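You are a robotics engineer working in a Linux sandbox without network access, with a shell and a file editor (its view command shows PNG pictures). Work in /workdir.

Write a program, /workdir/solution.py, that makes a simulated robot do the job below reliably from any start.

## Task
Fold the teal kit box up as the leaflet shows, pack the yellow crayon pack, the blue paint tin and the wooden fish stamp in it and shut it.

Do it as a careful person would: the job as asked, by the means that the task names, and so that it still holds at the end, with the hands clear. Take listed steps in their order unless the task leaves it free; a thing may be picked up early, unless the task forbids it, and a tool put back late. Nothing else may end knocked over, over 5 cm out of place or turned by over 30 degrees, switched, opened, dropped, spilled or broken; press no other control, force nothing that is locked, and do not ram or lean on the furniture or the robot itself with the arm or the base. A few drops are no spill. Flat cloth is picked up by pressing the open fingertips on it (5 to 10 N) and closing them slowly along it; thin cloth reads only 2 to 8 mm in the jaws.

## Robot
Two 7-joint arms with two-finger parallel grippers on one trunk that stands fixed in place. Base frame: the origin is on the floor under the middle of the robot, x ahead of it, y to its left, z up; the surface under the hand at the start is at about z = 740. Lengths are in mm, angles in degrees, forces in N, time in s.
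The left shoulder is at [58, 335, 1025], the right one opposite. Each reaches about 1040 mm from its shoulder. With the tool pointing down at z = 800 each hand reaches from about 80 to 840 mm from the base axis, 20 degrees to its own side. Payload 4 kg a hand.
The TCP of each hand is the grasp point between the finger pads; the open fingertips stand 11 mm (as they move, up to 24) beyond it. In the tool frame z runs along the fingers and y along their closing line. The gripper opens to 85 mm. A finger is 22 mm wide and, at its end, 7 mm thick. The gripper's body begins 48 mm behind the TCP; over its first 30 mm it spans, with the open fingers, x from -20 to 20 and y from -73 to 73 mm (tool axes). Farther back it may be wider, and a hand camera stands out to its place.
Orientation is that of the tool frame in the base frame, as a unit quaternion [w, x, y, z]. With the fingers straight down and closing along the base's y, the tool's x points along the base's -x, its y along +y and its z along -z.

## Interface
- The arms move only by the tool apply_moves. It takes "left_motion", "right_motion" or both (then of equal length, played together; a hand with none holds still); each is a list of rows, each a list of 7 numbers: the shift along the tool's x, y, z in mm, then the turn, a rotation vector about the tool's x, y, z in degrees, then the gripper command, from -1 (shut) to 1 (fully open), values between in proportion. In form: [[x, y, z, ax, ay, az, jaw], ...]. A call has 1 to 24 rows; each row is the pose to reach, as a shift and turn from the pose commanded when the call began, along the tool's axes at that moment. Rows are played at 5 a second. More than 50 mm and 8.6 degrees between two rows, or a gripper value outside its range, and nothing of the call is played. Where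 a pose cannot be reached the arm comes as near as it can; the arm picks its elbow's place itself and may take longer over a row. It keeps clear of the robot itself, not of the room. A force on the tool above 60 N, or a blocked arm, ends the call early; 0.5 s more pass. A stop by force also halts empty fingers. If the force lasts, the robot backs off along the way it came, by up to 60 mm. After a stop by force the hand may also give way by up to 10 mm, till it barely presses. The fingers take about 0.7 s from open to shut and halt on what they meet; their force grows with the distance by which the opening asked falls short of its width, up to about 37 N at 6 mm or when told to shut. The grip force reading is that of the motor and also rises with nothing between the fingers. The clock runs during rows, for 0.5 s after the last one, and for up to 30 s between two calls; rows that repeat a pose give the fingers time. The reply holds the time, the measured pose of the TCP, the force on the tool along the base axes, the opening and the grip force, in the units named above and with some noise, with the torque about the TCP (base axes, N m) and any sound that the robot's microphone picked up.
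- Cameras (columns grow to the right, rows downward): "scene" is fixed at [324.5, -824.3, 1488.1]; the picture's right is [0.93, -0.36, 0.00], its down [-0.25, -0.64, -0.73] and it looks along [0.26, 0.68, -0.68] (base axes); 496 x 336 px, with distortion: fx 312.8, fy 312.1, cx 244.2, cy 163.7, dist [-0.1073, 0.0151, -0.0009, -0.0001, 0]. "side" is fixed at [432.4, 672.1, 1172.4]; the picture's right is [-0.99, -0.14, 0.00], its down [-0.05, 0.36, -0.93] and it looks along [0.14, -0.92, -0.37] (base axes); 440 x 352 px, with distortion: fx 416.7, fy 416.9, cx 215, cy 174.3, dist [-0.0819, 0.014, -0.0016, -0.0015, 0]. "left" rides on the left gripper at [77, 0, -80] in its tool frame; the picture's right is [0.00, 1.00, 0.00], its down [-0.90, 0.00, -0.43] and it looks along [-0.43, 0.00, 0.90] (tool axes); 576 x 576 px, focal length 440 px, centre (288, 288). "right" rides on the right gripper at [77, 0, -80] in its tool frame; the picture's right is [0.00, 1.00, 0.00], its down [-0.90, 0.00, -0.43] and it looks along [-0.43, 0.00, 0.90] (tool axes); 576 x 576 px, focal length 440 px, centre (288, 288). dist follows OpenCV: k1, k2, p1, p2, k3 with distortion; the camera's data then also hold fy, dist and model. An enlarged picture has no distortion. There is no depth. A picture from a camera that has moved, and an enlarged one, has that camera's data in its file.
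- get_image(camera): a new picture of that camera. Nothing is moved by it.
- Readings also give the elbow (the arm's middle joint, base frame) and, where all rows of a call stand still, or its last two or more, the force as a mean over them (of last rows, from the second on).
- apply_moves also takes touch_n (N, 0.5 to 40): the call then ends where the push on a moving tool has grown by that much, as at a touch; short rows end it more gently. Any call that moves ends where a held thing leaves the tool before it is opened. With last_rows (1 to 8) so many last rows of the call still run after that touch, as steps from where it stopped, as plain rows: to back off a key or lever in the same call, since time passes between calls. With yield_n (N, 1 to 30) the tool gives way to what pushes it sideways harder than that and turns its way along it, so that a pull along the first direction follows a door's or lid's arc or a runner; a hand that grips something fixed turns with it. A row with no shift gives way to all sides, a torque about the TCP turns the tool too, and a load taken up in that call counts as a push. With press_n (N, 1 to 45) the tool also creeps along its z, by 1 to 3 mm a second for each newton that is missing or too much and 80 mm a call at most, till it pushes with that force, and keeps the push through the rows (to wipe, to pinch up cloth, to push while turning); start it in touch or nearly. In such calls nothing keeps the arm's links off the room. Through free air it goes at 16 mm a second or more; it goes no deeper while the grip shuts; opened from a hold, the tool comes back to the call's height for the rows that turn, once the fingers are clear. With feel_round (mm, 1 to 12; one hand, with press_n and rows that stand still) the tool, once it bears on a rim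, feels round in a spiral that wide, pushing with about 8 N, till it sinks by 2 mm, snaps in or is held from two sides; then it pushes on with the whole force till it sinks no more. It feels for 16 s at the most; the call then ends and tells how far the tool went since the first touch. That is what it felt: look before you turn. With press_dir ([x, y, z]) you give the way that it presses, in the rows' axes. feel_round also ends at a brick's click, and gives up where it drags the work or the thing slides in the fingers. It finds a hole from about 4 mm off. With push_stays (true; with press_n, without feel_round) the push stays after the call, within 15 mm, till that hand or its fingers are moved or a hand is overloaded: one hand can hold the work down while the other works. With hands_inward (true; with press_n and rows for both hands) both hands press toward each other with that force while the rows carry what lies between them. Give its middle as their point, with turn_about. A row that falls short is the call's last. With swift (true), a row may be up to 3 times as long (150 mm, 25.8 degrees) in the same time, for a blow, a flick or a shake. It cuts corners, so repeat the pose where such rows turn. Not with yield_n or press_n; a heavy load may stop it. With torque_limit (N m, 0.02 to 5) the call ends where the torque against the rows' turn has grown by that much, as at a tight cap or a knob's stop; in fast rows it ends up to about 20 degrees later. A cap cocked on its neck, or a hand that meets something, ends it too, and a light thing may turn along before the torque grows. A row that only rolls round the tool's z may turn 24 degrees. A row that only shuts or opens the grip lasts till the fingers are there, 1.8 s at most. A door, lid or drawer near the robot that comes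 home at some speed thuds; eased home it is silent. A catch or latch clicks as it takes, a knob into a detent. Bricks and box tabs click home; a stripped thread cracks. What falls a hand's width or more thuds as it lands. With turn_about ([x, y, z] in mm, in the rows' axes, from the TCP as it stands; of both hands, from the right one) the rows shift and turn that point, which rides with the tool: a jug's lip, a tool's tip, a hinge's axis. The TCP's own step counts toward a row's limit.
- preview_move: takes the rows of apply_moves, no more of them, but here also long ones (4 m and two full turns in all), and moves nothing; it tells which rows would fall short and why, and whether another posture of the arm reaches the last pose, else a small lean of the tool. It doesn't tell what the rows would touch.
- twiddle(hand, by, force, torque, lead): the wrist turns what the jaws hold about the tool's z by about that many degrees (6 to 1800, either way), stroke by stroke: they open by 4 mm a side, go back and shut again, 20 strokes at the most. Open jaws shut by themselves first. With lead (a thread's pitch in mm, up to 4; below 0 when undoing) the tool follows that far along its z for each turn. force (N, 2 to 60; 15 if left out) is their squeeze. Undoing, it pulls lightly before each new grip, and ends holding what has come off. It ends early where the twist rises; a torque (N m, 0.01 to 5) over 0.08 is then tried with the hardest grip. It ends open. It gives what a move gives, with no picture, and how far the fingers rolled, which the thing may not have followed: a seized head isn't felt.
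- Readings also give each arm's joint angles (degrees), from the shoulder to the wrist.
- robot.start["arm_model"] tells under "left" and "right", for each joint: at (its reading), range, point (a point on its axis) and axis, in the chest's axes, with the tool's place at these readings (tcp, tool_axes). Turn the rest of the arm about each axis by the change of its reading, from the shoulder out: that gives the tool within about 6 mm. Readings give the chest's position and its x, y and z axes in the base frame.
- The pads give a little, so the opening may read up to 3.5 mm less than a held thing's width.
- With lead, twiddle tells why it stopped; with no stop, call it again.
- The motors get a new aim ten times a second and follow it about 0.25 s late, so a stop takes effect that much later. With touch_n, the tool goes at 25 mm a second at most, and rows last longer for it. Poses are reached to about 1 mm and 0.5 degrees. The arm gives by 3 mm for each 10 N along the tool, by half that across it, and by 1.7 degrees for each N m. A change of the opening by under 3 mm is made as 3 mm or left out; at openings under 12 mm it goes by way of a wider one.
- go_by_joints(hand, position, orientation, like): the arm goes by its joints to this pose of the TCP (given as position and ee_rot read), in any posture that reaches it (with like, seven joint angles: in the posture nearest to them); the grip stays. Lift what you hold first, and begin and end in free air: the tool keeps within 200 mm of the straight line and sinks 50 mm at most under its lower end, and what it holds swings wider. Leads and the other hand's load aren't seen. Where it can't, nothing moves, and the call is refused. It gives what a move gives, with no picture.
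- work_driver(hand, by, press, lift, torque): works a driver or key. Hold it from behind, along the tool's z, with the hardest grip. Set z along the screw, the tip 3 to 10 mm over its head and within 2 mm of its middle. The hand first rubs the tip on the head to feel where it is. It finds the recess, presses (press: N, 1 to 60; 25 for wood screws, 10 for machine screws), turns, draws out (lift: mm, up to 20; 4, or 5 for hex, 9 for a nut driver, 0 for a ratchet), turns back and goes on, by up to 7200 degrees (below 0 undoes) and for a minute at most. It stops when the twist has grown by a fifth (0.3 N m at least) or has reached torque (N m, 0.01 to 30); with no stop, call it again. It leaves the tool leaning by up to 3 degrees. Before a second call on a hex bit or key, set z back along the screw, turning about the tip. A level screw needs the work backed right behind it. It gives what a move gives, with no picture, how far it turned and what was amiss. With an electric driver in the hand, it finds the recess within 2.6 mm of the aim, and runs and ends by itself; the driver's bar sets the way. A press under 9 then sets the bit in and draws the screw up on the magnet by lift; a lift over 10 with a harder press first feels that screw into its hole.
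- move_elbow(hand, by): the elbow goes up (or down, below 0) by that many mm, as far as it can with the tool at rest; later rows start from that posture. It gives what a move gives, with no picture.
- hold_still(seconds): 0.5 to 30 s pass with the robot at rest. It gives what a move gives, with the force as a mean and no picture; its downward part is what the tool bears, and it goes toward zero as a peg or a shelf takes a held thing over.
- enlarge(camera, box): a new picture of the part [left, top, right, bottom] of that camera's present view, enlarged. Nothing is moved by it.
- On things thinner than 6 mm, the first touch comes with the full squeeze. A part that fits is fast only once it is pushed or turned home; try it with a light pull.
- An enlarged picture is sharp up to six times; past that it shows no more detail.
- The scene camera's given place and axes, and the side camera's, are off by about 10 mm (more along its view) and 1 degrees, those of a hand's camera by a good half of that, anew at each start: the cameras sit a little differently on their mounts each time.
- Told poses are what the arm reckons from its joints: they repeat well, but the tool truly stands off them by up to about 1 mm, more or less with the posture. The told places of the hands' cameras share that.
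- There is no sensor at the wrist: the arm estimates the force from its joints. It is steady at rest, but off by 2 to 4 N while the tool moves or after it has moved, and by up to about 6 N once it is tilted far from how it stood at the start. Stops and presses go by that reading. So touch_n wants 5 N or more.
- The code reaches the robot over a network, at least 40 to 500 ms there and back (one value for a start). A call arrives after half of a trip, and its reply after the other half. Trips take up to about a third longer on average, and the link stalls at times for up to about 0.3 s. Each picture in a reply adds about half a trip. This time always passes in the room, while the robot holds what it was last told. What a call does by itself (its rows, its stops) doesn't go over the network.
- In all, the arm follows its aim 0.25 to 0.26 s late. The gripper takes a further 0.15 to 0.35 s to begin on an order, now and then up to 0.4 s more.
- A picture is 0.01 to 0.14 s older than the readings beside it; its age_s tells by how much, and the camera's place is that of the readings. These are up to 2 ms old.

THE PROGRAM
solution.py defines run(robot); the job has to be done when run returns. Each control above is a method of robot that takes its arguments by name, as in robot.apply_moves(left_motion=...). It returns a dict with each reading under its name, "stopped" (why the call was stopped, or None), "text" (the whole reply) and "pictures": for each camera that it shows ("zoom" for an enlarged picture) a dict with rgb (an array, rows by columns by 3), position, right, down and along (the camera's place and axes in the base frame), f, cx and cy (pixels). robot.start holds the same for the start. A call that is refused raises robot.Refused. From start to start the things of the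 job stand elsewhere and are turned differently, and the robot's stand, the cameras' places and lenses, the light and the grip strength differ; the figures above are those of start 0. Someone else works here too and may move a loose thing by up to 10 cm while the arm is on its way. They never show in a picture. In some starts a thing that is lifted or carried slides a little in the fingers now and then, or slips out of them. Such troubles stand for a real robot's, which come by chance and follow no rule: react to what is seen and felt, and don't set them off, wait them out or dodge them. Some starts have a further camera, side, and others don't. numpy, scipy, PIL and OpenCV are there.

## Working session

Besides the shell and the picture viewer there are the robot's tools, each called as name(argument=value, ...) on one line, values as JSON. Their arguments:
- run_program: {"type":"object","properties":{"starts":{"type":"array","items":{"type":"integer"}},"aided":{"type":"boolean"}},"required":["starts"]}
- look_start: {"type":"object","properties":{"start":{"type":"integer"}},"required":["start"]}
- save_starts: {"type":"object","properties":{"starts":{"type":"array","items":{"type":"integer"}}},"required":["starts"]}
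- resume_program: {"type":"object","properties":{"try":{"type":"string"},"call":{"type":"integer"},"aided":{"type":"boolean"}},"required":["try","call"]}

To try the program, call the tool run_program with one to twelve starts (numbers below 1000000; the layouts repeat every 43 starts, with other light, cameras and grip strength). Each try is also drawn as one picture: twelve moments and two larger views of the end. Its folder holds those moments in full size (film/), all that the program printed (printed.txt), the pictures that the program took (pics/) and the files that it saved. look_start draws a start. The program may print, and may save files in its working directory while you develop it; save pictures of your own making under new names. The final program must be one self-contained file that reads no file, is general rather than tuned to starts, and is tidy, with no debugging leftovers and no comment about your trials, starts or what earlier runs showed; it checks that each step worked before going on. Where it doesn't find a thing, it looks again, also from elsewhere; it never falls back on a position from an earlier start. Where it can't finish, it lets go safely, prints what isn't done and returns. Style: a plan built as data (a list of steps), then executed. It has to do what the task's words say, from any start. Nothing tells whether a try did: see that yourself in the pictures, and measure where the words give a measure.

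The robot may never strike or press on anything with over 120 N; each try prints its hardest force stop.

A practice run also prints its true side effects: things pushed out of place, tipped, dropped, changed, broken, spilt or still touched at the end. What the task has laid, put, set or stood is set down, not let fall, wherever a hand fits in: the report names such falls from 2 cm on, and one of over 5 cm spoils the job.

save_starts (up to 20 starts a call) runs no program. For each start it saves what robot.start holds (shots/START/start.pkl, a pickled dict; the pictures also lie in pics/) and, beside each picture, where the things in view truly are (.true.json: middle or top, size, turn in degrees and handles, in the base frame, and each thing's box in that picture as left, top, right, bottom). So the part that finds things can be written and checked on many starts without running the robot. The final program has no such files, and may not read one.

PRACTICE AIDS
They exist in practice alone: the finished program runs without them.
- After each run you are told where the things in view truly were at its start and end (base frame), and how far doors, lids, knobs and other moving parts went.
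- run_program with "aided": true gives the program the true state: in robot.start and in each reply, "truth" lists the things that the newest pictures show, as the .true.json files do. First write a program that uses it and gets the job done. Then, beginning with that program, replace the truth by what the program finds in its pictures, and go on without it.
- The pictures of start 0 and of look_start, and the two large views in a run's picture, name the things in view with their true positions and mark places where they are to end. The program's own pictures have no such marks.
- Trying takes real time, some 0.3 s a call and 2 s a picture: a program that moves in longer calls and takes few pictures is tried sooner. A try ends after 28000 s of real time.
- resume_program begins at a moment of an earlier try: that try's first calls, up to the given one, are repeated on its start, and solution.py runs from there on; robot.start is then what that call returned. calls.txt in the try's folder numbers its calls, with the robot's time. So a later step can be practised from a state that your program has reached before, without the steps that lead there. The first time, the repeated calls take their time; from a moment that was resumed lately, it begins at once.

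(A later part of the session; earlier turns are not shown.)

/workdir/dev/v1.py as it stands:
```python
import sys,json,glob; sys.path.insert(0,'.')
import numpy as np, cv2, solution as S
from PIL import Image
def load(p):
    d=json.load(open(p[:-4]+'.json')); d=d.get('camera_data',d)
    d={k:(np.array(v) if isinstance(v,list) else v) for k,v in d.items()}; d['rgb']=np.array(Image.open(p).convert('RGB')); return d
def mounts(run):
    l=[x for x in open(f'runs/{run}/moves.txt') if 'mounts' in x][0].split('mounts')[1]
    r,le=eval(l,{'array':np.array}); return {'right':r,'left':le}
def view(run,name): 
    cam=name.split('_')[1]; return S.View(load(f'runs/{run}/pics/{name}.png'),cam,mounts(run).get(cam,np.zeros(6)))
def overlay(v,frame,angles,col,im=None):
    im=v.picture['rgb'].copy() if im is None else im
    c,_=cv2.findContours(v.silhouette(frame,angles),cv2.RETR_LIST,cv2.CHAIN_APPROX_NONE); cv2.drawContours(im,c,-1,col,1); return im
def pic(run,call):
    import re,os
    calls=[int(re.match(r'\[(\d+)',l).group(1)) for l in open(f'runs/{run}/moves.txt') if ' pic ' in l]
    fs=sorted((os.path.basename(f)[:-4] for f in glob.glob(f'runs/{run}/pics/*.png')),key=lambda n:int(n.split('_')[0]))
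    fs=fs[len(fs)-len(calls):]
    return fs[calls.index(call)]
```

```bash
cd /workdir; ls; ls dev; wc -l dev/src/*.py solution.py; cat dev/build.sh; cat dev/src/e_job.py
```

```text
dev
pics
runs
shots
solution.py
start0
__pycache__
build.sh
e1.py
e2.py
e_job.bak061
expbase.py
expbuild.sh
g1.py
g2.py
g3.py
g4.py
g5.py
geo.py
k1.py
k2.py
k3.py
k4.py
k5.py
kin.py
last.sh
lib.py
m.png
m2.png
mont.py
pk.sh
r002.png
r007.png
rect.py
rep.sh
src
st.py
sub.py
summ.py
t1.py
t2.py
t3.py
tail.py
top.py
v1.py
vis.py
x1.py
x2.py
x3.py
x4.py
x5.py
   138 dev/src/a_model.py
   180 dev/src/b_vision.py
    83 dev/src/c_goods.py
   128 dev/src/d_arms.py
   694 dev/src/e_job.py
  1223 solution.py
  2446 total
#!/bin/bash
# build.sh [final | stop-title]
cd /workdir
python3 - "$@" <<'P'
import sys,glob
s='\n\n\n'.join(open(f).read().strip('\n') for f in sorted(glob.glob('dev/src/*.py')))+'\n'
a=sys.argv[1] if len(sys.argv)>1 else ''
if a!='final': s+=open('dev/tail.py').read()+f'STOP={a!r}\n'
open('solution.py','w').write(s); compile(s,'solution.py','exec'); print(s.count('\n'),'lines')
P
# ---------------------------------------------------------------- working at the box

def lookout(x, y, z, axes):
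    """A station from which an open hand looks: how it is held, and its place in the box frame."""
    return Finger(axes, np.zeros(3), OPEN), vec(x, y, z)


OVER = lookout(0, 53, 260, lean(yaw=-90))
BEHIND = lookout(-60, -300, 220, lean(-25))
ASIDE = lookout(-60, 300, 220, lean(25))
AHEAD = lookout(-20, 195, 220, lean(20))
ACROSS = lookout(-60, 100, 200, lean(yaw=90))
ROOM = Frame(0, 0, 0)


class Job:
    """What is known of the box, and the moves and looks that the steps are made of."""

    def __init__(self, robot):
        self.robot, self.arms = robot, Arms(robot)
        self.frame = None
        self.angles = {}        # of the creases
        self.loose = set()      # the creases that are measured at each look
        self.mounts = {}
        self.views = {}
        self.berth = None       # where the box is being slid to
        self.tries = 0          # of the present step
        self.mislaid = False    # the thing in hand did not get to its place, and is to be taken up again

    def at(self, hand, finger, place, frame=None):
        """The aim that brings the finger's point to a place in the box frame, or in the given frame."""
        frame = frame or self.frame
        point = frame.to_base(place)
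        axes = reaching(hand, point, frame.axes @ finger.axes, finger.point)
        return Aim(point - axes @ finger.point, axes, finger.gap)

    def tip(self, hand, finger):
        place, axes, _ = self.arms.measured(hand)
        return self.frame.from_base(place + axes @ finger.point)

    def trace(self, hand, finger, places, stride=40.0, rest=0):
        self.arms.move({hand: [self.at(hand, finger, place) for place in places] + [STAY] * rest}, stride)

    def descend(self, hand, finger, place, height=75.0, frame=None):
        """Go over a place and come down to it gently."""
        self.arms.move({hand: [self.at(hand, finger, vec(*place[:2], height), frame)]})
        self.arms.catch_up(hand)
        aim = self.at(hand, finger, place, frame)
        if self.arms.move({hand: [aim]}, 10, touch=12) or self.arms.measured(hand).place[2] > aim.place[2] + 5:
            raise Trouble(f"something is in the way of the {hand} hand")

    def hold(self, hand, spot, to_y, force):
        """Pin the card with one hand, and see with the other that it lies where it was last seen."""
        other, station = (RIGHT, BEHIND) if hand == LEFT else (LEFT, ASIDE)
        finger = fingertip(lean(to_y))
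        self.stand({other: station, hand: (finger, vec(*spot, 120))})
        self.descend(hand, finger, vec(*spot, CARD + 11), 50)
        wanted = self.arms.force(hand) + force * Z
        self.trace(hand, finger, [vec(*spot, CARD + 1 - 0.5 * force)], 6, rest=1)
        for _ in range(3):
            self.arms.bear(hand, wanted)
        frame, _, share = fit_box([self.view(other)], self.frame, self.angles)
        if share < 0.25 or math.dist(frame[:2], self.frame[:2]) > 12:
            raise Trouble("the box has moved")

    def clear(self):
        """Let go of the card and raise both hands."""
        for hand in SHOULDERS:
            place, axes, gap = self.arms.measured(hand)
            if gap > self.arms.aim[hand].gap + 1.5:
                self.arms.grip(hand, min(gap + 20, OPEN))
            if place[2] < TABLE + 150:
                back = place + 20 * (Z - axes[:, 2])
                way = [place, place + 4 * Z, back, vec(*back[:2], TABLE + 170)]
                self.arms.approach(hand, [Aim(point) for point in way], 30)

    def stand(self, stations, frame=None):
        """Send hands to stations round the box, one after the other. Stations keep to the robot's axes."""
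        frame = (frame or self.frame)._replace(yaw=0)
        for hand, station in stations.items():
            self.arms.approach(hand, [self.at(hand, *station, frame)])

    def view(self, camera):
        picture = self.robot.get_image(camera=camera)["pictures"][camera]
        self.views[camera] = View(picture, camera, self.mounts.get(camera, np.zeros(6)))
        return self.views[camera]

    def look(self, *questions, station=OVER):
        """Measure the box's place and creases. A question lists the states that some creases may now be in."""
        self.clear()
        for place in (station, station, BEHIND if station is OVER else OVER, station):
            self.stand({LEFT: ASIDE, RIGHT: place})
            views = [self.view(RIGHT), self.view(LEFT)]
            before = self.frame
            fits = [self.measure(views, before, questions)]
            if fits[0][2] < 0.5:
                fits.append(self.measure(views, search_box(views, self.angles, before, 130, 36), questions))
            frame, angles, share = max(fits, key=lambda fit: fit[2])
            if share < 0.3:
                self.frame = search_box(views + [self.view("scene")], self.angles, before, 250, 36)
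                continue
            self.frame, self.angles = frame, angles
            if place is station and math.dist(frame[:2], before[:2]) < 40:
                return
        raise Trouble("the box is not to be seen")

    def measure(self, views, frame, questions):
        angles = dict(self.angles)
        for states in questions:
            angles.update(likeliest(views, frame, angles, states))
        return fit_box(views, frame, angles, sorted(self.loose))


# ---------------------------------------------------------------- bringing the box within reach

WORK_X = 490.0


def survey(job):
    """Find the blank, and learn from it how the hands' cameras sit on their mounts."""
    for hand in (RIGHT, LEFT):
        with suppress(job.robot.Refused):
            job.arms.unfold(hand)
    views = [job.view(camera) for camera in ("scene", LEFT, RIGHT)]
    job.frame, job.mounts = search_box(views, {}, Frame(550, -100, 0), 350, 60), {}
    views = []
    for stations in ({RIGHT: BEHIND, LEFT: ACROSS}, {LEFT: ASIDE, RIGHT: OVER}):
        job.stand(stations)
        views += [job.view(RIGHT), job.view(LEFT)]
    job.frame = search_box(views, {}, job.frame, 130, 12)
    job.frame, _, share = fit_box(views, job.frame, {}, calibrate=True, reaches=(20, 14, 8, 4, 3))
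    if share < 0.6:
        raise Trouble("the pictures of the blank do not agree")
    job.mounts = {view.camera: view.mount for view in views}


def surveyed(job):
    return bool(job.mounts)


def table_edge(job, least):
    """The first x from least on at which the right hand feels the table, beyond the end of the lid."""
    finger, y = fingertip(lean(), x=-11), job.frame.y - 440
    job.descend(RIGHT, finger, vec(least, y, 6), frame=ROOM)
    for x in np.arange(least, job.frame.x, 15):
        if job.arms.move({RIGHT: [job.at(RIGHT, finger, vec(x, y, -6), ROOM)]}, 3, touch=7):
            job.clear()
            return x
        job.arms.move({RIGHT: [job.at(RIGHT, finger, vec(x + on, y, 6), ROOM) for on in (0, 15)]})
    raise Trouble("the table's edge was not found")


def free_to(job, x):
    """The y up to which the table is clear ahead of the front wall, if the box lies at this x."""
    job.stand({LEFT: ASIDE}, job.frame._replace(x=x))
    view = job.view(LEFT)
    ys = job.frame.y + np.arange(100, 372, 2.0)
    taken = is_foreign(*np.moveaxis(view.from_above(view.rgb, x + np.arange(-85, 110, 2.0), ys, 6), 2, 0))
    taken = cv2.morphologyEx(taken.astype(np.uint8), cv2.MORPH_OPEN, np.ones((5, 5), np.uint8)).any(axis=0)
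    return ys[taken].min(initial=ys[-1])


def slide(job, room, most_y):
    """Pull the box by its near side till it lies square to the robot, with so much room ahead of its middle."""
    x = job.berth.x if job.berth else table_edge(job, min(job.frame.x, WORK_X) - 110) + 110
    job.berth = Frame(x, min(free_to(job, x) - room, most_y), 0)
    if berthed(job):
        return
    finger, spot = fingertip(lean(yaw=-90), 36), vec(-93, -35, 28)
    job.descend(RIGHT, finger, spot)
    if job.arms.grip(RIGHT, 0) < 1.5:
        raise Trouble("the near side was missed")
    job.arms.move({RIGHT: [job.at(RIGHT, finger, spot, job.berth)._replace(gap=0), STAY]}, 10)
    job.frame = job.berth


def berthed(job, *_):
    off = np.subtract(job.frame, job.berth or math.inf)
    return abs(off[0]) < 10 and -20 < off[1] < 8 and abs(off[2]) < 3


def slid(job, *_):
    job.look()
    return berthed(job)


# ---------------------------------------------------------------- folding

def rim(hinge, out, length, angle):
    """The point so far from a crease on the outer face of a panel that stands at this angle."""
    return hinge + length * (cos(angle) * out + sin(angle) * Z) - CARD / 2 * (cos(angle) * Z - sin(angle) * out)


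def behind_rim(hinge, out, length, angle):
    """Where a fingertip pushes a panel over: under its rim while it rises, on its face once it is past upright."""
    if angle > 90:
        return rim(hinge, out, length - 12, angle)
    place = rim(hinge, out, length - np.interp(angle, (40, 80), (6, 0)), angle)
    return vec(*place[:2], max(place[2] - 12, 1.5))


def butt(job, hand, finger, edge, out, push):
    """Push a finger against the rim of a flat panel. It bears on the table, or it would ride up over the card.

    Where the panel overhangs the table, the finger stays just high enough not to catch the table's edge.
    """
    start = vec(*(edge + 6 * out)[:2], -3.5)
    job.descend(hand, finger, start + 10 * Z, 65)
    job.trace(hand, finger, [start], 4, rest=1)
    if job.tip(hand, finger)[2] < -1.8:
        start[2] = 0.6
    job.trace(hand, finger, [start, start - 6 * out, start - (6 + push) * out], 4, rest=1)


# its length; the finger that pries it up, with its force; the finger that pushes it over; how far it is
# overbent so that it springs back to about upright; the least angle at which it may then stand
Fold = namedtuple("Fold", "length pry force push overbend least")
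FAR_EDGE, NEAR_EDGE = fingertip(lean(), x=11), fingertip(lean(), x=-11)
FOLDS = {
    "far side": Fold(53.5, FAR_EDGE, 17, FAR_EDGE, 165, 78),
    "near side": Fold(53.5, NEAR_EDGE, 17, NEAR_EDGE, 165, 78),
    "far wing": Fold(45.5, FAR_EDGE, 20, FAR_EDGE, 165, 87),
    "near wing": Fold(45.5, NEAR_EDGE, 20, NEAR_EDGE, 165, 87),
    "flap": Fold(45.0, fingertip(lean(-10), 30, y=-15), 19, fingertip(lean(-15), y=7, back=1.3), 136, 65),
}


def pry(job, name):
    """Push on the rim of a flat panel till the card is about to slide, and lift it by friction."""
    length, finger, force = FOLDS[name][:3]
    hinge, out = PANELS[name].hinge, PANELS[name].out
    butt(job, RIGHT, finger, rim(hinge, out, length, 0), out, 0.6 * force)
    depth, lack = 0.65 * force, 2.0
    while lack >= 2 and depth < 26:
        depth = min(depth + lack, 26)
        job.trace(RIGHT, finger, [rim(hinge, out, length - depth, 0) + 0.5 * Z], 3, rest=1)
        lack = force - job.arms.force(RIGHT) @ job.frame.axes @ out
    slipped = length - (job.tip(RIGHT, finger) - hinge) @ out
    if depth - slipped < 5:
        raise Trouble(f"the finger rode up over the {name}")
    job.frame = Frame(*job.frame.to_base(-slipped * out)[:2], job.frame.yaw)
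    job.trace(RIGHT, finger, [rim(hinge, out, length - np.interp(a, (35, 56), (depth - slipped, 8)), a) - Z
                              for a in np.linspace(5, 56, 14)] + [rim(hinge, out, length + 8, 56)], 6)


def bend(job, name):
    """Get behind a short panel, prying it up if it lies flat, and overbend it."""
    length, _, _, finger, overbend, _ = FOLDS[name]
    hinge, out = PANELS[name].hinge, PANELS[name].out
    job.loose.add(name)
    if job.angles.get(name, 0) < 15:
        pry(job, name)
    outside = rim(hinge, out, length + 6, 0)
    job.descend(RIGHT, finger, outside + 7.5 * Z, 65)
    job.trace(RIGHT, finger, [outside + 2.5 * Z]
              + [behind_rim(hinge, out, length, a) for a in np.linspace(12, overbend, 20)])
    job.arms.wait(3.5)
    back = [behind_rim(hinge, out, length, a) for a in np.linspace(overbend, 60, 6)]
    job.trace(RIGHT, finger, back + [vec(*back[-1][:2], 85)], 16)


def unbent(job, names):
    return [name for name in names if job.angles.get(name, 0) < FOLDS[name].least]


def fold(job, names, hold):
    job.hold(LEFT, *hold)
    for name in unbent(job, names):
        bend(job, name)


def ear_states(job, names):
    """Ears may get bent outward as their side is overbent."""
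    ears = [ear for ear, p in PANELS.items() if p.parent in names and job.angles.get(ear, 0) < 60]
    return [[{ear: angle} for angle in (-35, -15, 0)] for ear in ears]


def stand_up(job, names, _):
    questions = [[{name: angle} for angle in (85, 70, 55, 25, 0)] for name in names if name != "flap"]
    if "flap" in names:
        job.look([{"flap": angle} for angle in (85, 70, 55, 25, 0)], station=BEHIND)
        job.loose.discard("flap")
    job.look(*questions, *ear_states(job, names))
    return not unbent(job, names)


def untucked(job, names):
    return [name for name in names if job.angles.get(name, 0) < 60]


def tuck_ear(job, hand, finger, name):
    """Swing an ear in round its upright crease, well past square."""
    hinge = PANELS[name].hinge
    sx, sy = np.sign(hinge[:2])

    def behind_ear(angle):
        along, off = vec(-sx * sin(angle), sy * cos(angle)), vec(sx * cos(angle), sy * sin(angle))
        clearance = CARD / 2 + np.abs(off) @ (11, 7.5, 0)
        return vec(91.5 * sx, hinge[1], np.interp(angle, (20, 100), (8, 22))) + 42 * along + clearance * off

    job.descend(hand, finger, behind_ear(-65))
    job.trace(hand, finger, [behind_ear(a) for a in np.linspace(-55, 165, 21)])
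    job.arms.wait(3.5)
    job.trace(hand, finger, [behind_ear(a) for a in np.linspace(150, 70, 5)] + [vec(*behind_ear(70)[:2], 80)])


def tuck_ears(job, names, hand):
    if hand == LEFT:
        job.hold(RIGHT, (0, -25), -28, 30)
    else:
        job.hold(LEFT, (0, 20), 35, 30)
    for name in untucked(job, names):
        tuck_ear(job, hand, fingertip(lean(15 if hand == LEFT else -10)), name)


def tucked(job, names, _):
    job.look(*([{name: angle} for angle in (90, 20, 0, -35)] for name in names))
< truncated lines 387-422 >
..., gap, y=-gap / 2 - 7, back=1.3), place)

    def inner(to_y, y, z):
        return job.at(LEFT, fingertip(lean(to_y), gap, y=-gap / 2), vec(0, y, z))

    def pinching(to_y, width):
        return job.at(LEFT, Finger(lean(to_y), 6 * Z, 0), vec(0, 98 - width / 2, 28))

    if job.angles["wall top"] < 45:
        arms.move({LEFT: [outer(8, vec(0, 200, 150)), outer(8, vec(0, 200, 52))]
                   + [outer(8, rim(hinge, Y, FRONT - 4, a) - 11 * Z) for a in np.linspace(36, 90, 12)] + [STAY]})
        arms.move({LEFT: [outer(8 + a / 7.5, rim(hinge + WALL * Z, Y, 44, 90 + a)) for a in np.linspace(5, 90, 18)]})
    else:
        arms.move({LEFT: [inner(20, 100, 120)]})
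        arms.move({LEFT: [inner(20, 95, 60), inner(20, 65, 55)]}, 5)
    arms.move({LEFT: [inner(*stage) for stage in (
        (14, 58, 45), (8, 58, 35), (0, 58, 22), (0, 66, 16), (0, 76, 11))] + [STAY] * 2}, 3)
    clicks = arms.clicks
    arms.move({LEFT: [pinching(0, 26)] + [STAY] * 3})
    if arms.measured(LEFT).gap < 6:
        raise Trouble("the front strip was missed")
    for to_y in (-9, 9) * 6:
        arms.move({LEFT: [pinching(to_y, arms.measured(LEFT).gap)] + [STAY] * 3})
        if arms.clicks >= clicks + 2:
            break
    arms.move({LEFT: [pinching(0, arms.measured(LEFT).gap)] + [STAY] * 2})


def lock_front(job):
    job.hold(RIGHT, (0, -45), -28, 30)
    square_sides(job)
    job.angles.update({"far side": 90, "near side": 90})
    for _ in range(5):
        if job.angles.get("front wall", 0) < 25:
            raise_front(job)
    if job.angles["front wall"] < 25:
        raise Trouble("the front strip keeps slipping off the finger")
    roll_front(job)


def front_locked(job):
    job.loose.clear()
    job.look([LOCKED] + STRIP_STATES)
    return job.angles["front wall"] == LOCKED["front wall"]


def slope(angle):
    return vec(0, -cos(angle), sin(angle))


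def on_lid(wall, lid, along, inward=0.0):
    """The point so far along the lid and off its inner face, with the back wall and the lid at these angles."""
    return PANELS["back wall"].hinge + WALL * slope(wall) + along * slope(wall + lid) + inward * slope(wall + lid + 90)


def raise_back(job):
    """Take the lid by its near wing and stand the back wall up, which leaves it raised off the table."""
    job.hold(LEFT, (20, -30), 28, 25)
    job.loose = {"back wall", "lid"}

    def on_wing(wall, gap, inward=20.5):
        lid = -wall / 9
        return job.at(RIGHT, fingertip(lean(wall + lid - 50, -90), gap), on_lid(wall, lid, 115, inward) - 87 * X)

    job.arms.move({RIGHT: [on_wing(0, 40, 130)]})
    job.arms.catch_up(RIGHT)
    if job.arms.move({RIGHT: [on_wing(0, 40)]}, 10, touch=12) or job.arms.grip(RIGHT, 0) < 1:
        raise Trouble("the wing was missed")
    job.arms.move({RIGHT: [on_wing(wall, 0) for wall in np.linspace(6, 90, 15)]})
    job.arms.wait(4)
    job.arms.move({RIGHT: [on_wing(wall, 0) for wall in np.linspace(84, 42, 8)]})
    job.arms.grip(RIGHT, 30)
    job.arms.move({RIGHT: [on_wing(42, 30, 100)]})


LID_STATES = [{"back wall": wall, "lid": lid} for wall, lid in (
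    (88, 92), (88, 75), (80, 55), (70, 30), (55, 10), (40, -5), (30, -10), (20, -10), (10, -5), (0, 0))]


def back_raised(job):
    job.look(LID_STATES)
    return job.angles["back wall"] > 8


# ---------------------------------------------------------------- packing

BOARD = 8.0
CARRY = 76.0
SQUARE = np.array([vec(x, y) / 10 for x in range(-10, 11) for y in range(-10, 11)])


def touch_down(job, hand, finger, frame, free):
    """Come down over a place, slowly below the height that should be free; returns the height of the touch."""
    arms = job.arms
    arms.move({hand: [job.at(hand, finger, CARRY * Z, frame)]})
    arms.catch_up(hand)
    if not arms.move({hand: [job.at(hand, finger, free * Z, frame)]}, 10, touch=12):
        arms.move({hand: [job.at(hand, finger, -4 * Z, frame)]}, 2, touch=6)
    return job.tip(hand, finger)[2]


def in_box(job, place):
    return np.abs(job.frame.from_base(vec(*place[:2]))[:2]).max() < 92


def drag(job, place, shift):
    """Draw along what lies at a place, with a finger on its top. In the box, the other hand pins the floor."""
    hand, finger = LEFT, fingertip(lean())
    if in_box(job, place):
        x, y, _ = job.frame.from_base(vec(*place[:2]))
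        other, pin, to_y = RIGHT, vec(0, -48), -22
        if y < 15:
            hand, finger, other, pin, to_y = RIGHT, fingertip(lean(-15)), LEFT, vec(45 if x < 15 else -45, 45), 12
        job.stand({LEFT: AHEAD})
        touch_down(job, other, fingertip(lean(to_y)), Frame(*job.frame.to_base(pin)[:2], job.frame.yaw), 30)
        job.arms.shift(other, -10 * Z, 4)
    touch_down(job, hand, finger, Frame(*place[:2], job.frame.yaw), 34)
    job.arms.shift(hand, shift * (1 + 2 / np.linalg.norm(shift)) - 3 * Z, 3, rest=1)
    job.clear()
    job.stand({RIGHT: BEHIND})


def seek(job, good):
    """Look for a thing with the left camera, from several places. If it leans on a wall, draw it off."""
    top = BOARD + good.size[2]
    for _ in range(3):
        for x, y in ((20, 280), (0, 130), (120, 330), (-60, 230), (0, 430), (-60, 40)):
            job.stand({LEFT: lookout(x, y, 240, lean())})
            place = find_good(job.view(LEFT), good, top, job.frame.to_base(vec(x + 60, y)), 280)
            if place:
                return place
        spot = spot_good(job.views[LEFT], good, top + 12, job.frame, 150)
        if spot is None:
            break
        out = vec(*(spot - job.frame[:2]))
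        drag(job, spot, out / np.linalg.norm(out) * (-25 if in_box(job, spot) else 25))
    raise Trouble("it is not to be seen")


def grasp_frame(good, place):
    """The frame in which the hand, unturned, has its fingers on the sides by which the thing is gripped."""
    return place._replace(yaw=wrap(place.yaw + 90 * (1 - good.across), -10, 180))


def obstacles(job, good, place):
    """The size and place of what a finger may meet round a thing: the box's walls, and the goods beside it."""
    found = [(other.size, find_good(job.views[LEFT], other, BOARD + other.size[2], place, 125))
             for other in GOODS.values() if other is not good]
    walls = [((36, 200), Frame(*job.frame.to_base(92 * turn(Z, yaw) @ X)[:2], job.frame.yaw + yaw))
             for yaw in (0, 90, 180, 270)]
    return walls + [(size, frame) for size, frame in found if frame and math.dist(frame[:2], place[:2]) > 32]


def way_out(good, grasp, others, room):
    """The least shift in the grasp frame that leaves so much room for each finger, short enough to stay on the board."""
    length, width = good.size[1 - good.across] / 2, good.size[good.across] / 2
    needed = np.vstack([SQUARE * (14, width + room, 0), SQUARE * (length - 3, width - 3, 0)])

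    def overlap(shift):
        points = grasp.to_base(needed + shift)
        return sum((np.abs(frame.from_base(points)[:, :2]) * 2 < size[:2]).all(axis=1).sum() for size, frame in others)

    return min(sorted(SQUARE * (length - 5, width - 5, 0), key=np.linalg.norm), key=overlap)


def draw_clear(job, good, grasp):
    """If there is no room for a finger beside a thing, draw it away. Tells whether that was needed."""
    others = obstacles(job, good, grasp)
    if not way_out(good, grasp, others, 19).any():
        return False
    drag(job, grasp, grasp.axes @ max((way_out(good, grasp, others, room) for room in (19, 22, 25)), key=np.linalg.norm))
    return True


def pick(job, good, axes):
    """Take a thing up with the left hand; returns the frame of the place where it was gripped."""
    arms, width = job.arms, good.size[good.across]
    finger = fingertip(axes, width + 18)
    place = seek(job, good)
    for _ in range(7):
        grasp = grasp_frame(good, place)
        arms.move({LEFT: [job.at(LEFT, finger, 110 * Z, grasp)._replace(gap=OPEN)]})
        seen = find_good(job.view(LEFT), good, BOARD + good.size[2], place, 130)
        settled = seen and math.dist(seen[:2], place[:2]) < 10
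        place = seen or seek(job, good)
        if settled and not draw_clear(job, good, grasp_frame(good, place)):
            break
    grasp = grasp_frame(good, place)
    if in_box(job, place):
        top = touch_down(job, LEFT, fingertip(axes), grasp, 46)
        job.descend(LEFT, finger, (top - 10) * Z, CARRY, grasp)
    else:
        touch_down(job, LEFT, finger, grasp, BOARD + 8)
        arms.shift(LEFT, 6.5 * Z)
    if abs(arms.grip(LEFT, 0) - width + 1.5) > 4:
        arms.grip(LEFT, finger.gap)
        raise Trouble("the fingers did not shut on its sides")
    return grasp


def carry(job, good, axes, target):
    """Lift the held thing over the walls, take it to the target frame, set it down there and let go."""
    arms, width = job.arms, good.size[good.across]
    finger = fingertip(axes, width)._replace(gap=0)
    arms.shift(LEFT, (CARRY - job.tip(LEFT, finger)[2]) * Z, 15)
    arms.move({LEFT: [job.at(LEFT, finger, CARRY * Z, target)]}, 20)
    if touch_down(job, LEFT, finger, target, 20) > 32:
        raise Trouble("its place is not free")
    if arms.measured(LEFT).gap < width - 6:
        raise Trouble("it slipped out of the fingers")
    arms.grip(LEFT, width + 10)
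    arms.shift(LEFT, 80 * Z, 15)


def pack(job, name):
    good, job.mislaid = GOODS[name], False
    job.stand({RIGHT: BEHIND})
    middle = job.frame.to_base(vec(*good.slot[:2]))
    target = Frame(*middle[:2], job.frame.yaw)
    axes = target.axes.T @ job.at(LEFT, fingertip(lean()), 6 * Z, target).axes
    origin = pick(job, good, axes)
    try:
        carry(job, good, axes, target)
    except Trouble:
        job.mislaid = True
        if job.arms.grip(LEFT, 0) > good.size[good.across] - 6:
            carry(job, good, axes, origin)
        raise


def packed(job, name):
    """The thing was set down in the box. If it lies in the way of the lid's wings, it is moved once more."""
    good = GOODS[name]
    job.look()
    place = find_good(job.views[RIGHT], good, CARD + good.size[2], job.frame, 90)
    if not place or job.mislaid:
        return False
    points = job.frame.from_base(place.to_base(SQUARE * good.size / 2))
    return np.abs(points[:, :2] - (0, -3)).max() < (86 if job.tries == 1 else 92)


# ---------------------------------------------------------------- shutting

def shut(job):
    """Push the lid over against the left hand, steer its flap in behind the front wall and press it home."""
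    arms = job.arms

    def behind_lid(wall, lid, along):
        finger = fingertip(lean(np.interp(wall + lid, (100, 180), (-45, -20)), -25), y=5, back=0.8)
        return job.at(RIGHT, finger, on_lid(wall, lid, along, -CARD / 2))

    def on_flap(lid, push):
        return job.at(LEFT, fingertip(lean(55)), on_lid(90, lid, LID + 5.5 - push, 24))

    job.stand({RIGHT: BEHIND})
    stop, pusher = fingertip(lean(50)), fingertip(lean(-45, -25), y=5, back=0.8)
    job.descend(LEFT, stop, vec(0, 118, 30))
    job.trace(LEFT, stop, [vec(0, 105, 30)], 5)
    job.trace(RIGHT, pusher, [vec(0, -400, 200)])
    job.descend(RIGHT, pusher, vec(0, -390, 20))
    job.trace(RIGHT, pusher, [vec(0, -345, 14)], 10)
    stages = np.array([(4, 0, 162), (25, 0, 162), (45, 5, 160), (55, 10, 140), (66, 20, 110), (72, 30, 110),
                       (79, 45, 115), (85, 60, 120), (90, 64, 120)])
    way = [behind_lid(*(a + (b - a) * k)) for a, b in zip(stages, stages[1:]) for k in (0, 1 / 3, 2 / 3, 1)]
    if arms.move({RIGHT: way}, 10, touch=22):
        raise Trouble("a wing of the lid is caught")
    job.trace(LEFT, stop, [vec(0, 120, 40), vec(0, 120, 110)])
    arms.move({LEFT: [on_flap(64, -8)]})
    arms.move({LEFT: [on_flap(64, 7), STAY]}, 4)
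    arms.move({LEFT: [on_flap(lid, 7) for lid in range(66, 81, 2)] + [STAY],
               RIGHT: [behind_lid(90, lid, 125) for lid in range(66, 81, 2)] + [STAY]})
    arms.shift(LEFT, job.frame.axes @ vec(0, 30, 10))
    arms.shift(LEFT, job.frame.axes @ vec(0, 70, 70))
    arms.move({RIGHT: [behind_lid(90, lid, 135) for lid in (85, 92)] + [STAY] * 2}, 3)
    for _ in range(3):
        arms.wait(30)
    arms.shift(RIGHT, 25 * Z, 3)


def lid_angle(view, frame):
    """The lid's angle by the white front edge of its label, as seen from ahead; 0 if that does not show."""
    def whiteness(lid, along):
        line = on_lid(90, lid, along, -CARD / 2) + np.arange(-70, 71, 5)[:, None] * X
        return np.percentile(view.read(view.rgb, view.project(frame.to_base(line))).min(axis=1), 25) + 20

    steps = {lid: whiteness(lid, LID - 4) / whiteness(lid, LID + 4) for lid in np.arange(60, 95, 0.5)}
    clear = [lid for lid, step in steps.items() if step > max(2, 0.8 * max(steps.values()))]
    return np.median(clear) if clear else 0


def is_shut(job):
    job.clear()
    job.arms.wait(10)
    job.look(LID_STATES, [{"flap": angle} for angle in (88, 0)])
    wall, lid, flap = (job.angles[name] for name in ("back wall", "lid", "flap"))
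    return wall + lid > 140 and flap > 0 and lid_angle(job.views[LEFT], job.frame) > 85


# ---------------------------------------------------------------- the plan

Step = namedtuple("Step", "title action check arguments", defaults=((),))
PLAN = [
    Step("find the blank", survey, surveyed),
    Step("fold the near side up", fold, stand_up, (["near side"], ((25, 22), 30, 30))),
    Step("slide the blank within reach", slide, slid, (246, -110)),
    Step("fold the far side up", fold, stand_up, (["far side"], ((-15, 24), 33, 30))),
    Step("turn the back ears in", tuck_ears, tucked, (["far back ear", "near back ear"], RIGHT)),
    Step("turn the front ears in", tuck_ears, tucked, (["far front ear", "near front ear"], LEFT)),
    Step("roll the front wall in and lock its tabs", lock_front, front_locked),
    Step("slide the lid within reach", slide, slid, (138, -100)),
    Step("fold the lid's wings and flap up", fold, stand_up, (["far wing", "near wing", "flap"], ((0, -200), 32, 37))),
    Step("raise the back wall", raise_back, back_raised),
    *(Step(f"pack the {name}", pack, packed, (name,)) for name in GOODS),
    Step("shut the lid", shut, is_shut),
]
TRIES = 5


def carry_out(job, step):
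    """Do a step until its check passes; tells whether it did."""
    for tries in range(1, TRIES + 1):
        job.tries = tries
        try:
            step.action(job, *step.arguments)
        except (Trouble, job.robot.Refused) as trouble:
            print(f"{step.title}: {trouble}")
        try:
            if step.check(job, *step.arguments):
                return True
        except (Trouble, job.robot.Refused) as trouble:
            print(f"{step.title}, checking: {trouble}")
    return False


def run(robot):
    job = Job(robot)
    for index, step in enumerate(PLAN):
        if not carry_out(job, step):
            job.clear()
            print("Not done: " + "; ".join(rest.title for rest in PLAN[index:]) + ".")
            return
    print("The box is folded, packed and shut.")
```

```bash
cd /workdir; cat dev/src/c_goods.py; cat dev/g5.py; cat dev/x5.py; cat dev/sub.py
```

```text
# ---------------------------------------------------------------- finding the goods

def is_yellow(red, green, blue):
    return (green > 2.1 * blue + 10) & (red < 1.4 * green) & (red > 0.9 * green)


def is_blue(red, green, blue):
    return (blue > 1.5 * red + 10) & (blue > 1.35 * green)


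def is_fish(red, green, blue):
    """The red of the fish's stripes and fins, but not the dots on the paint tin."""
    on_tin = cv2.blur(is_blue(red, green, blue).astype(np.float32), (13, 13)) > 0.15
    return (red > 1.65 * green) & (red > 1.9 * blue) & (red > 60) & ~on_tin


def is_foreign(red, green, blue):
    """Neither the grey table nor the teal card."""
    return (red > 1.3 * blue + 8) | is_blue(red, green, blue)


# size; its colour, with the window in which that is sought and the share that it must fill there;
# the side that is gripped across (0: its length, 1: its width); its place in the box
Good = namedtuple("Good", "size colour window share across slot")
GOODS = {
    "crayon pack": Good((95, 48, 18), is_yellow, 56, 0.35, 1, Frame(-29, 25, 0)),
    "paint tin": Good((100, 52, 19), is_blue, 60, 0.35, 1, Frame(0, -50, 0)),
    "fish stamp": Good((60, 44, 20), is_fish, 30, 0.1, 0, Frame(52, 24, 90)),
}


def outline_score(view, size, top, poses):
    """How well a block's top shows at this height for each (x, y, yaw, % of its size): clear rim, even margin."""
    c, s = np.cos(np.radians(poses[:, 2]))[:, None, None], np.sin(np.radians(poses[:, 2]))[:, None, None]
    out = np.array([(1, 0), (0, 1), (-1, 0), (0, -1)])[:, None, :]
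    half = np.array(size[:2]) / 2
    rim = (out + np.linspace(-0.75, 0.75, 7)[None, :, None] * out[..., ::-1]) * half

    def points(offset):
        u, v = np.moveaxis(rim * poses[:, 3, None, None, None] / 100 + offset * out, -1, 0)
        x, y = poses[:, 0, None, None] + c * u - s * v, poses[:, 1, None, None] + s * u + c * v
        return np.stack([x, y, np.full_like(x, TABLE + top)], axis=-1)

    def contrast(here, there, floor):
        step = view.read(view.rgb, view.project(here)) - view.read(view.rgb, view.project(there))
        return np.log(floor + np.linalg.norm(step, axis=-1)).mean(axis=(1, 2))

    inner, outer = points(-1.6), points(1.6)
    shown_side = (((view.pose()[0] - inner) * (outer - inner)).sum(axis=-1, keepdims=True) > 0) * size[2] * Z
    return (0.4 * contrast(inner, outer, 4) + 0.6 * contrast(inner - shown_side, outer - shown_side, 4)
            - contrast(inner[:, :, 1:], inner[:, :, :-1], 6) - 2 * view.read(view.teal, view.project(inner)).mean(axis=(1, 2)))


def spot_good(view, good, top, near, radius):
    """The place within radius of near (x, y) where the thing's colour is densest, or None."""
    cell = 2.0
    span = np.arange(-radius - 40, radius + 41, cell)
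    rgb = np.moveaxis(view.from_above(view.rgb, near[0] + span, near[1] + span, top), 2, 0)
    mask = good.colour(*rgb).astype(np.float32)
    density = cv2.blur(mask, (round(good.window / cell),) * 2) * (np.hypot(span[:, None], span) <= radius)
    if density.max() < good.share:
        return None
    i, j = np.unravel_index(density.argmax(), density.shape)
    mask *= np.hypot(span[:, None] - span[i], span - span[j]) < 1.2 * good.window
    return np.array(near[:2]) + (mask.sum(axis=1) @ span, mask.sum(axis=0) @ span) / mask.sum()


def find_good(view, good, top, near, radius):
    """Where the thing lies, with the yaw of its long side, or None."""
    spot = spot_good(view, good, top, near, radius)
    if spot is None:
        return None
    shifts = np.arange(-20, 20.1, 2.0)
    grid = np.meshgrid(spot[0] + shifts, spot[1] + shifts, np.arange(0, 180, 4.0), (95.0, 100.0, 105.0))
    grid = np.stack(grid, axis=-1).reshape(-1, 4)
    fits = [minimize(lambda q: -outline_score(view, good.size, top, q[None])[0], start, method="Nelder-Mead",
                     options={"initial_simplex": start + np.vstack([np.zeros(4), 1.5 * np.eye(4)]),
                              "xatol": 0.2, "fatol": 0.01})
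            for start in grid[np.argsort(-outline_score(view, good.size, top, grid))[:4]]]
    best = min(fits, key=lambda fit: fit.fun)
    return Frame(*best.x[:3]) if -best.fun > 0.9 and abs(best.x[3] - 100) < 10 else None


import sys; sys.path.insert(0,'dev')
from v1 import *
import v1,re,pickle,os
from solution import *
m0=v1.mounts
v1.mounts=lambda r: m0(r if 'mounts' in open(f'runs/{r}/moves.txt').read() else '059_'+r[4:])
cases=[]
for r in sorted(glob.glob('runs/058_*')+glob.glob('runs/059_*')+glob.glob('runs/06[5678]_*')+glob.glob('runs/07*')):
    r=r[5:]; L=open(f'runs/{r}/moves.txt').read().split('\n')
    for i,l in enumerate(L):
        if ' pic left' in l and 'carry:' in l and L[i+1].startswith('   find') and 'err' in L[i+1]:
            m=re.match(r'   find (\w+ \w+) \[(.*?)\] err \[(.*?)\] z(.*)',L[i+1]); n=m.group(1); f=np.array(m.group(2).split(),float)-np.array(m.group(3).split(),float)
            cases.append((r,n,view(r,pic(r,int(re.match(r'\[(\d+)',l).group(1)))),f))
def m1(v,g,t):
    xs=np.arange(-45,45.1,1.0)
    poses=np.array([(*t.to_base(vec(x,y))[:2],t.yaw+g.slot.yaw,100) for x in xs for y in (-1.5,0,1.5)])
    sc=np.max([outline_score(v,g.size,CARRY-h+g.size[2],poses) for h in (2,7)],axis=0).reshape(-1,3).max(axis=1)
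    return xs[sc.argmax()]
def m2(v,g,t):
    L=g.size[1-g.across]/2; xs=np.arange(-45,45.1,1.0); W=g.size[g.across]
    def line(x,z): return v.read(v.rgb,v.project(t.to_base([[vec(a,b,z) for b in np.linspace(-0.3*W,0.3*W,9)] for a in x])),np.nan)
    def step(x,z):
        a,b=np.log(line(x-1.5,z)+15),np.log(line(x+1.5,z)+15); d=a-b; d-=d.mean(axis=2,keepdims=True)
        return np.nan_to_num(np.percentile(np.linalg.norm(d,axis=2),25,axis=1))
    sc=step(xs-L,CARRY-3)
    return xs[sc.argmax()]
def m3(v,g,t):
    xs=np.arange(0,95.0); W=g.size[g.across]
    px=v.project(t.to_base([[vec(-a,b,CARRY-3) for b in np.linspace(-0.35*W,0.35*W,11)] for a in xs]))
    own=is_foreign(*np.moveaxis(v.read(v.rgb,px),2,0)).mean(axis=1)>0.2
    return g.size[1-g.across]/2-xs[np.argmin(own)]
for M in (m1,m3):
    res={}
    for r,n,v,f in cases:
        g=GOODS[n]; t=Frame(f[0],f[1],wrap(f[2]-g.slot.yaw,-90,180))
        res.setdefault(n,[]).append(int(M(v,g,t)))
    for k in res: print(M.__name__,k,*res[k])

_td0=touch_down; _off=list(OFF)
def touch_down(job,hand,finger,frame,free):
    if free==BOARD+8 and job.tries==1:
        frame=Frame(*frame.to_base(vec(_off.pop(0),0))[:2],frame.yaw)
    return _td0(job,hand,finger,frame,free)
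def sub(f,a,b,n=1):
    f='/workdir/dev/src/'+f
    s=open(f).read(); assert s.count(a)>=1,(f,a); assert n==0 or s.count(a)==n,(f,a,s.count(a)); open(f,'w').write(s.replace(a,b))
```

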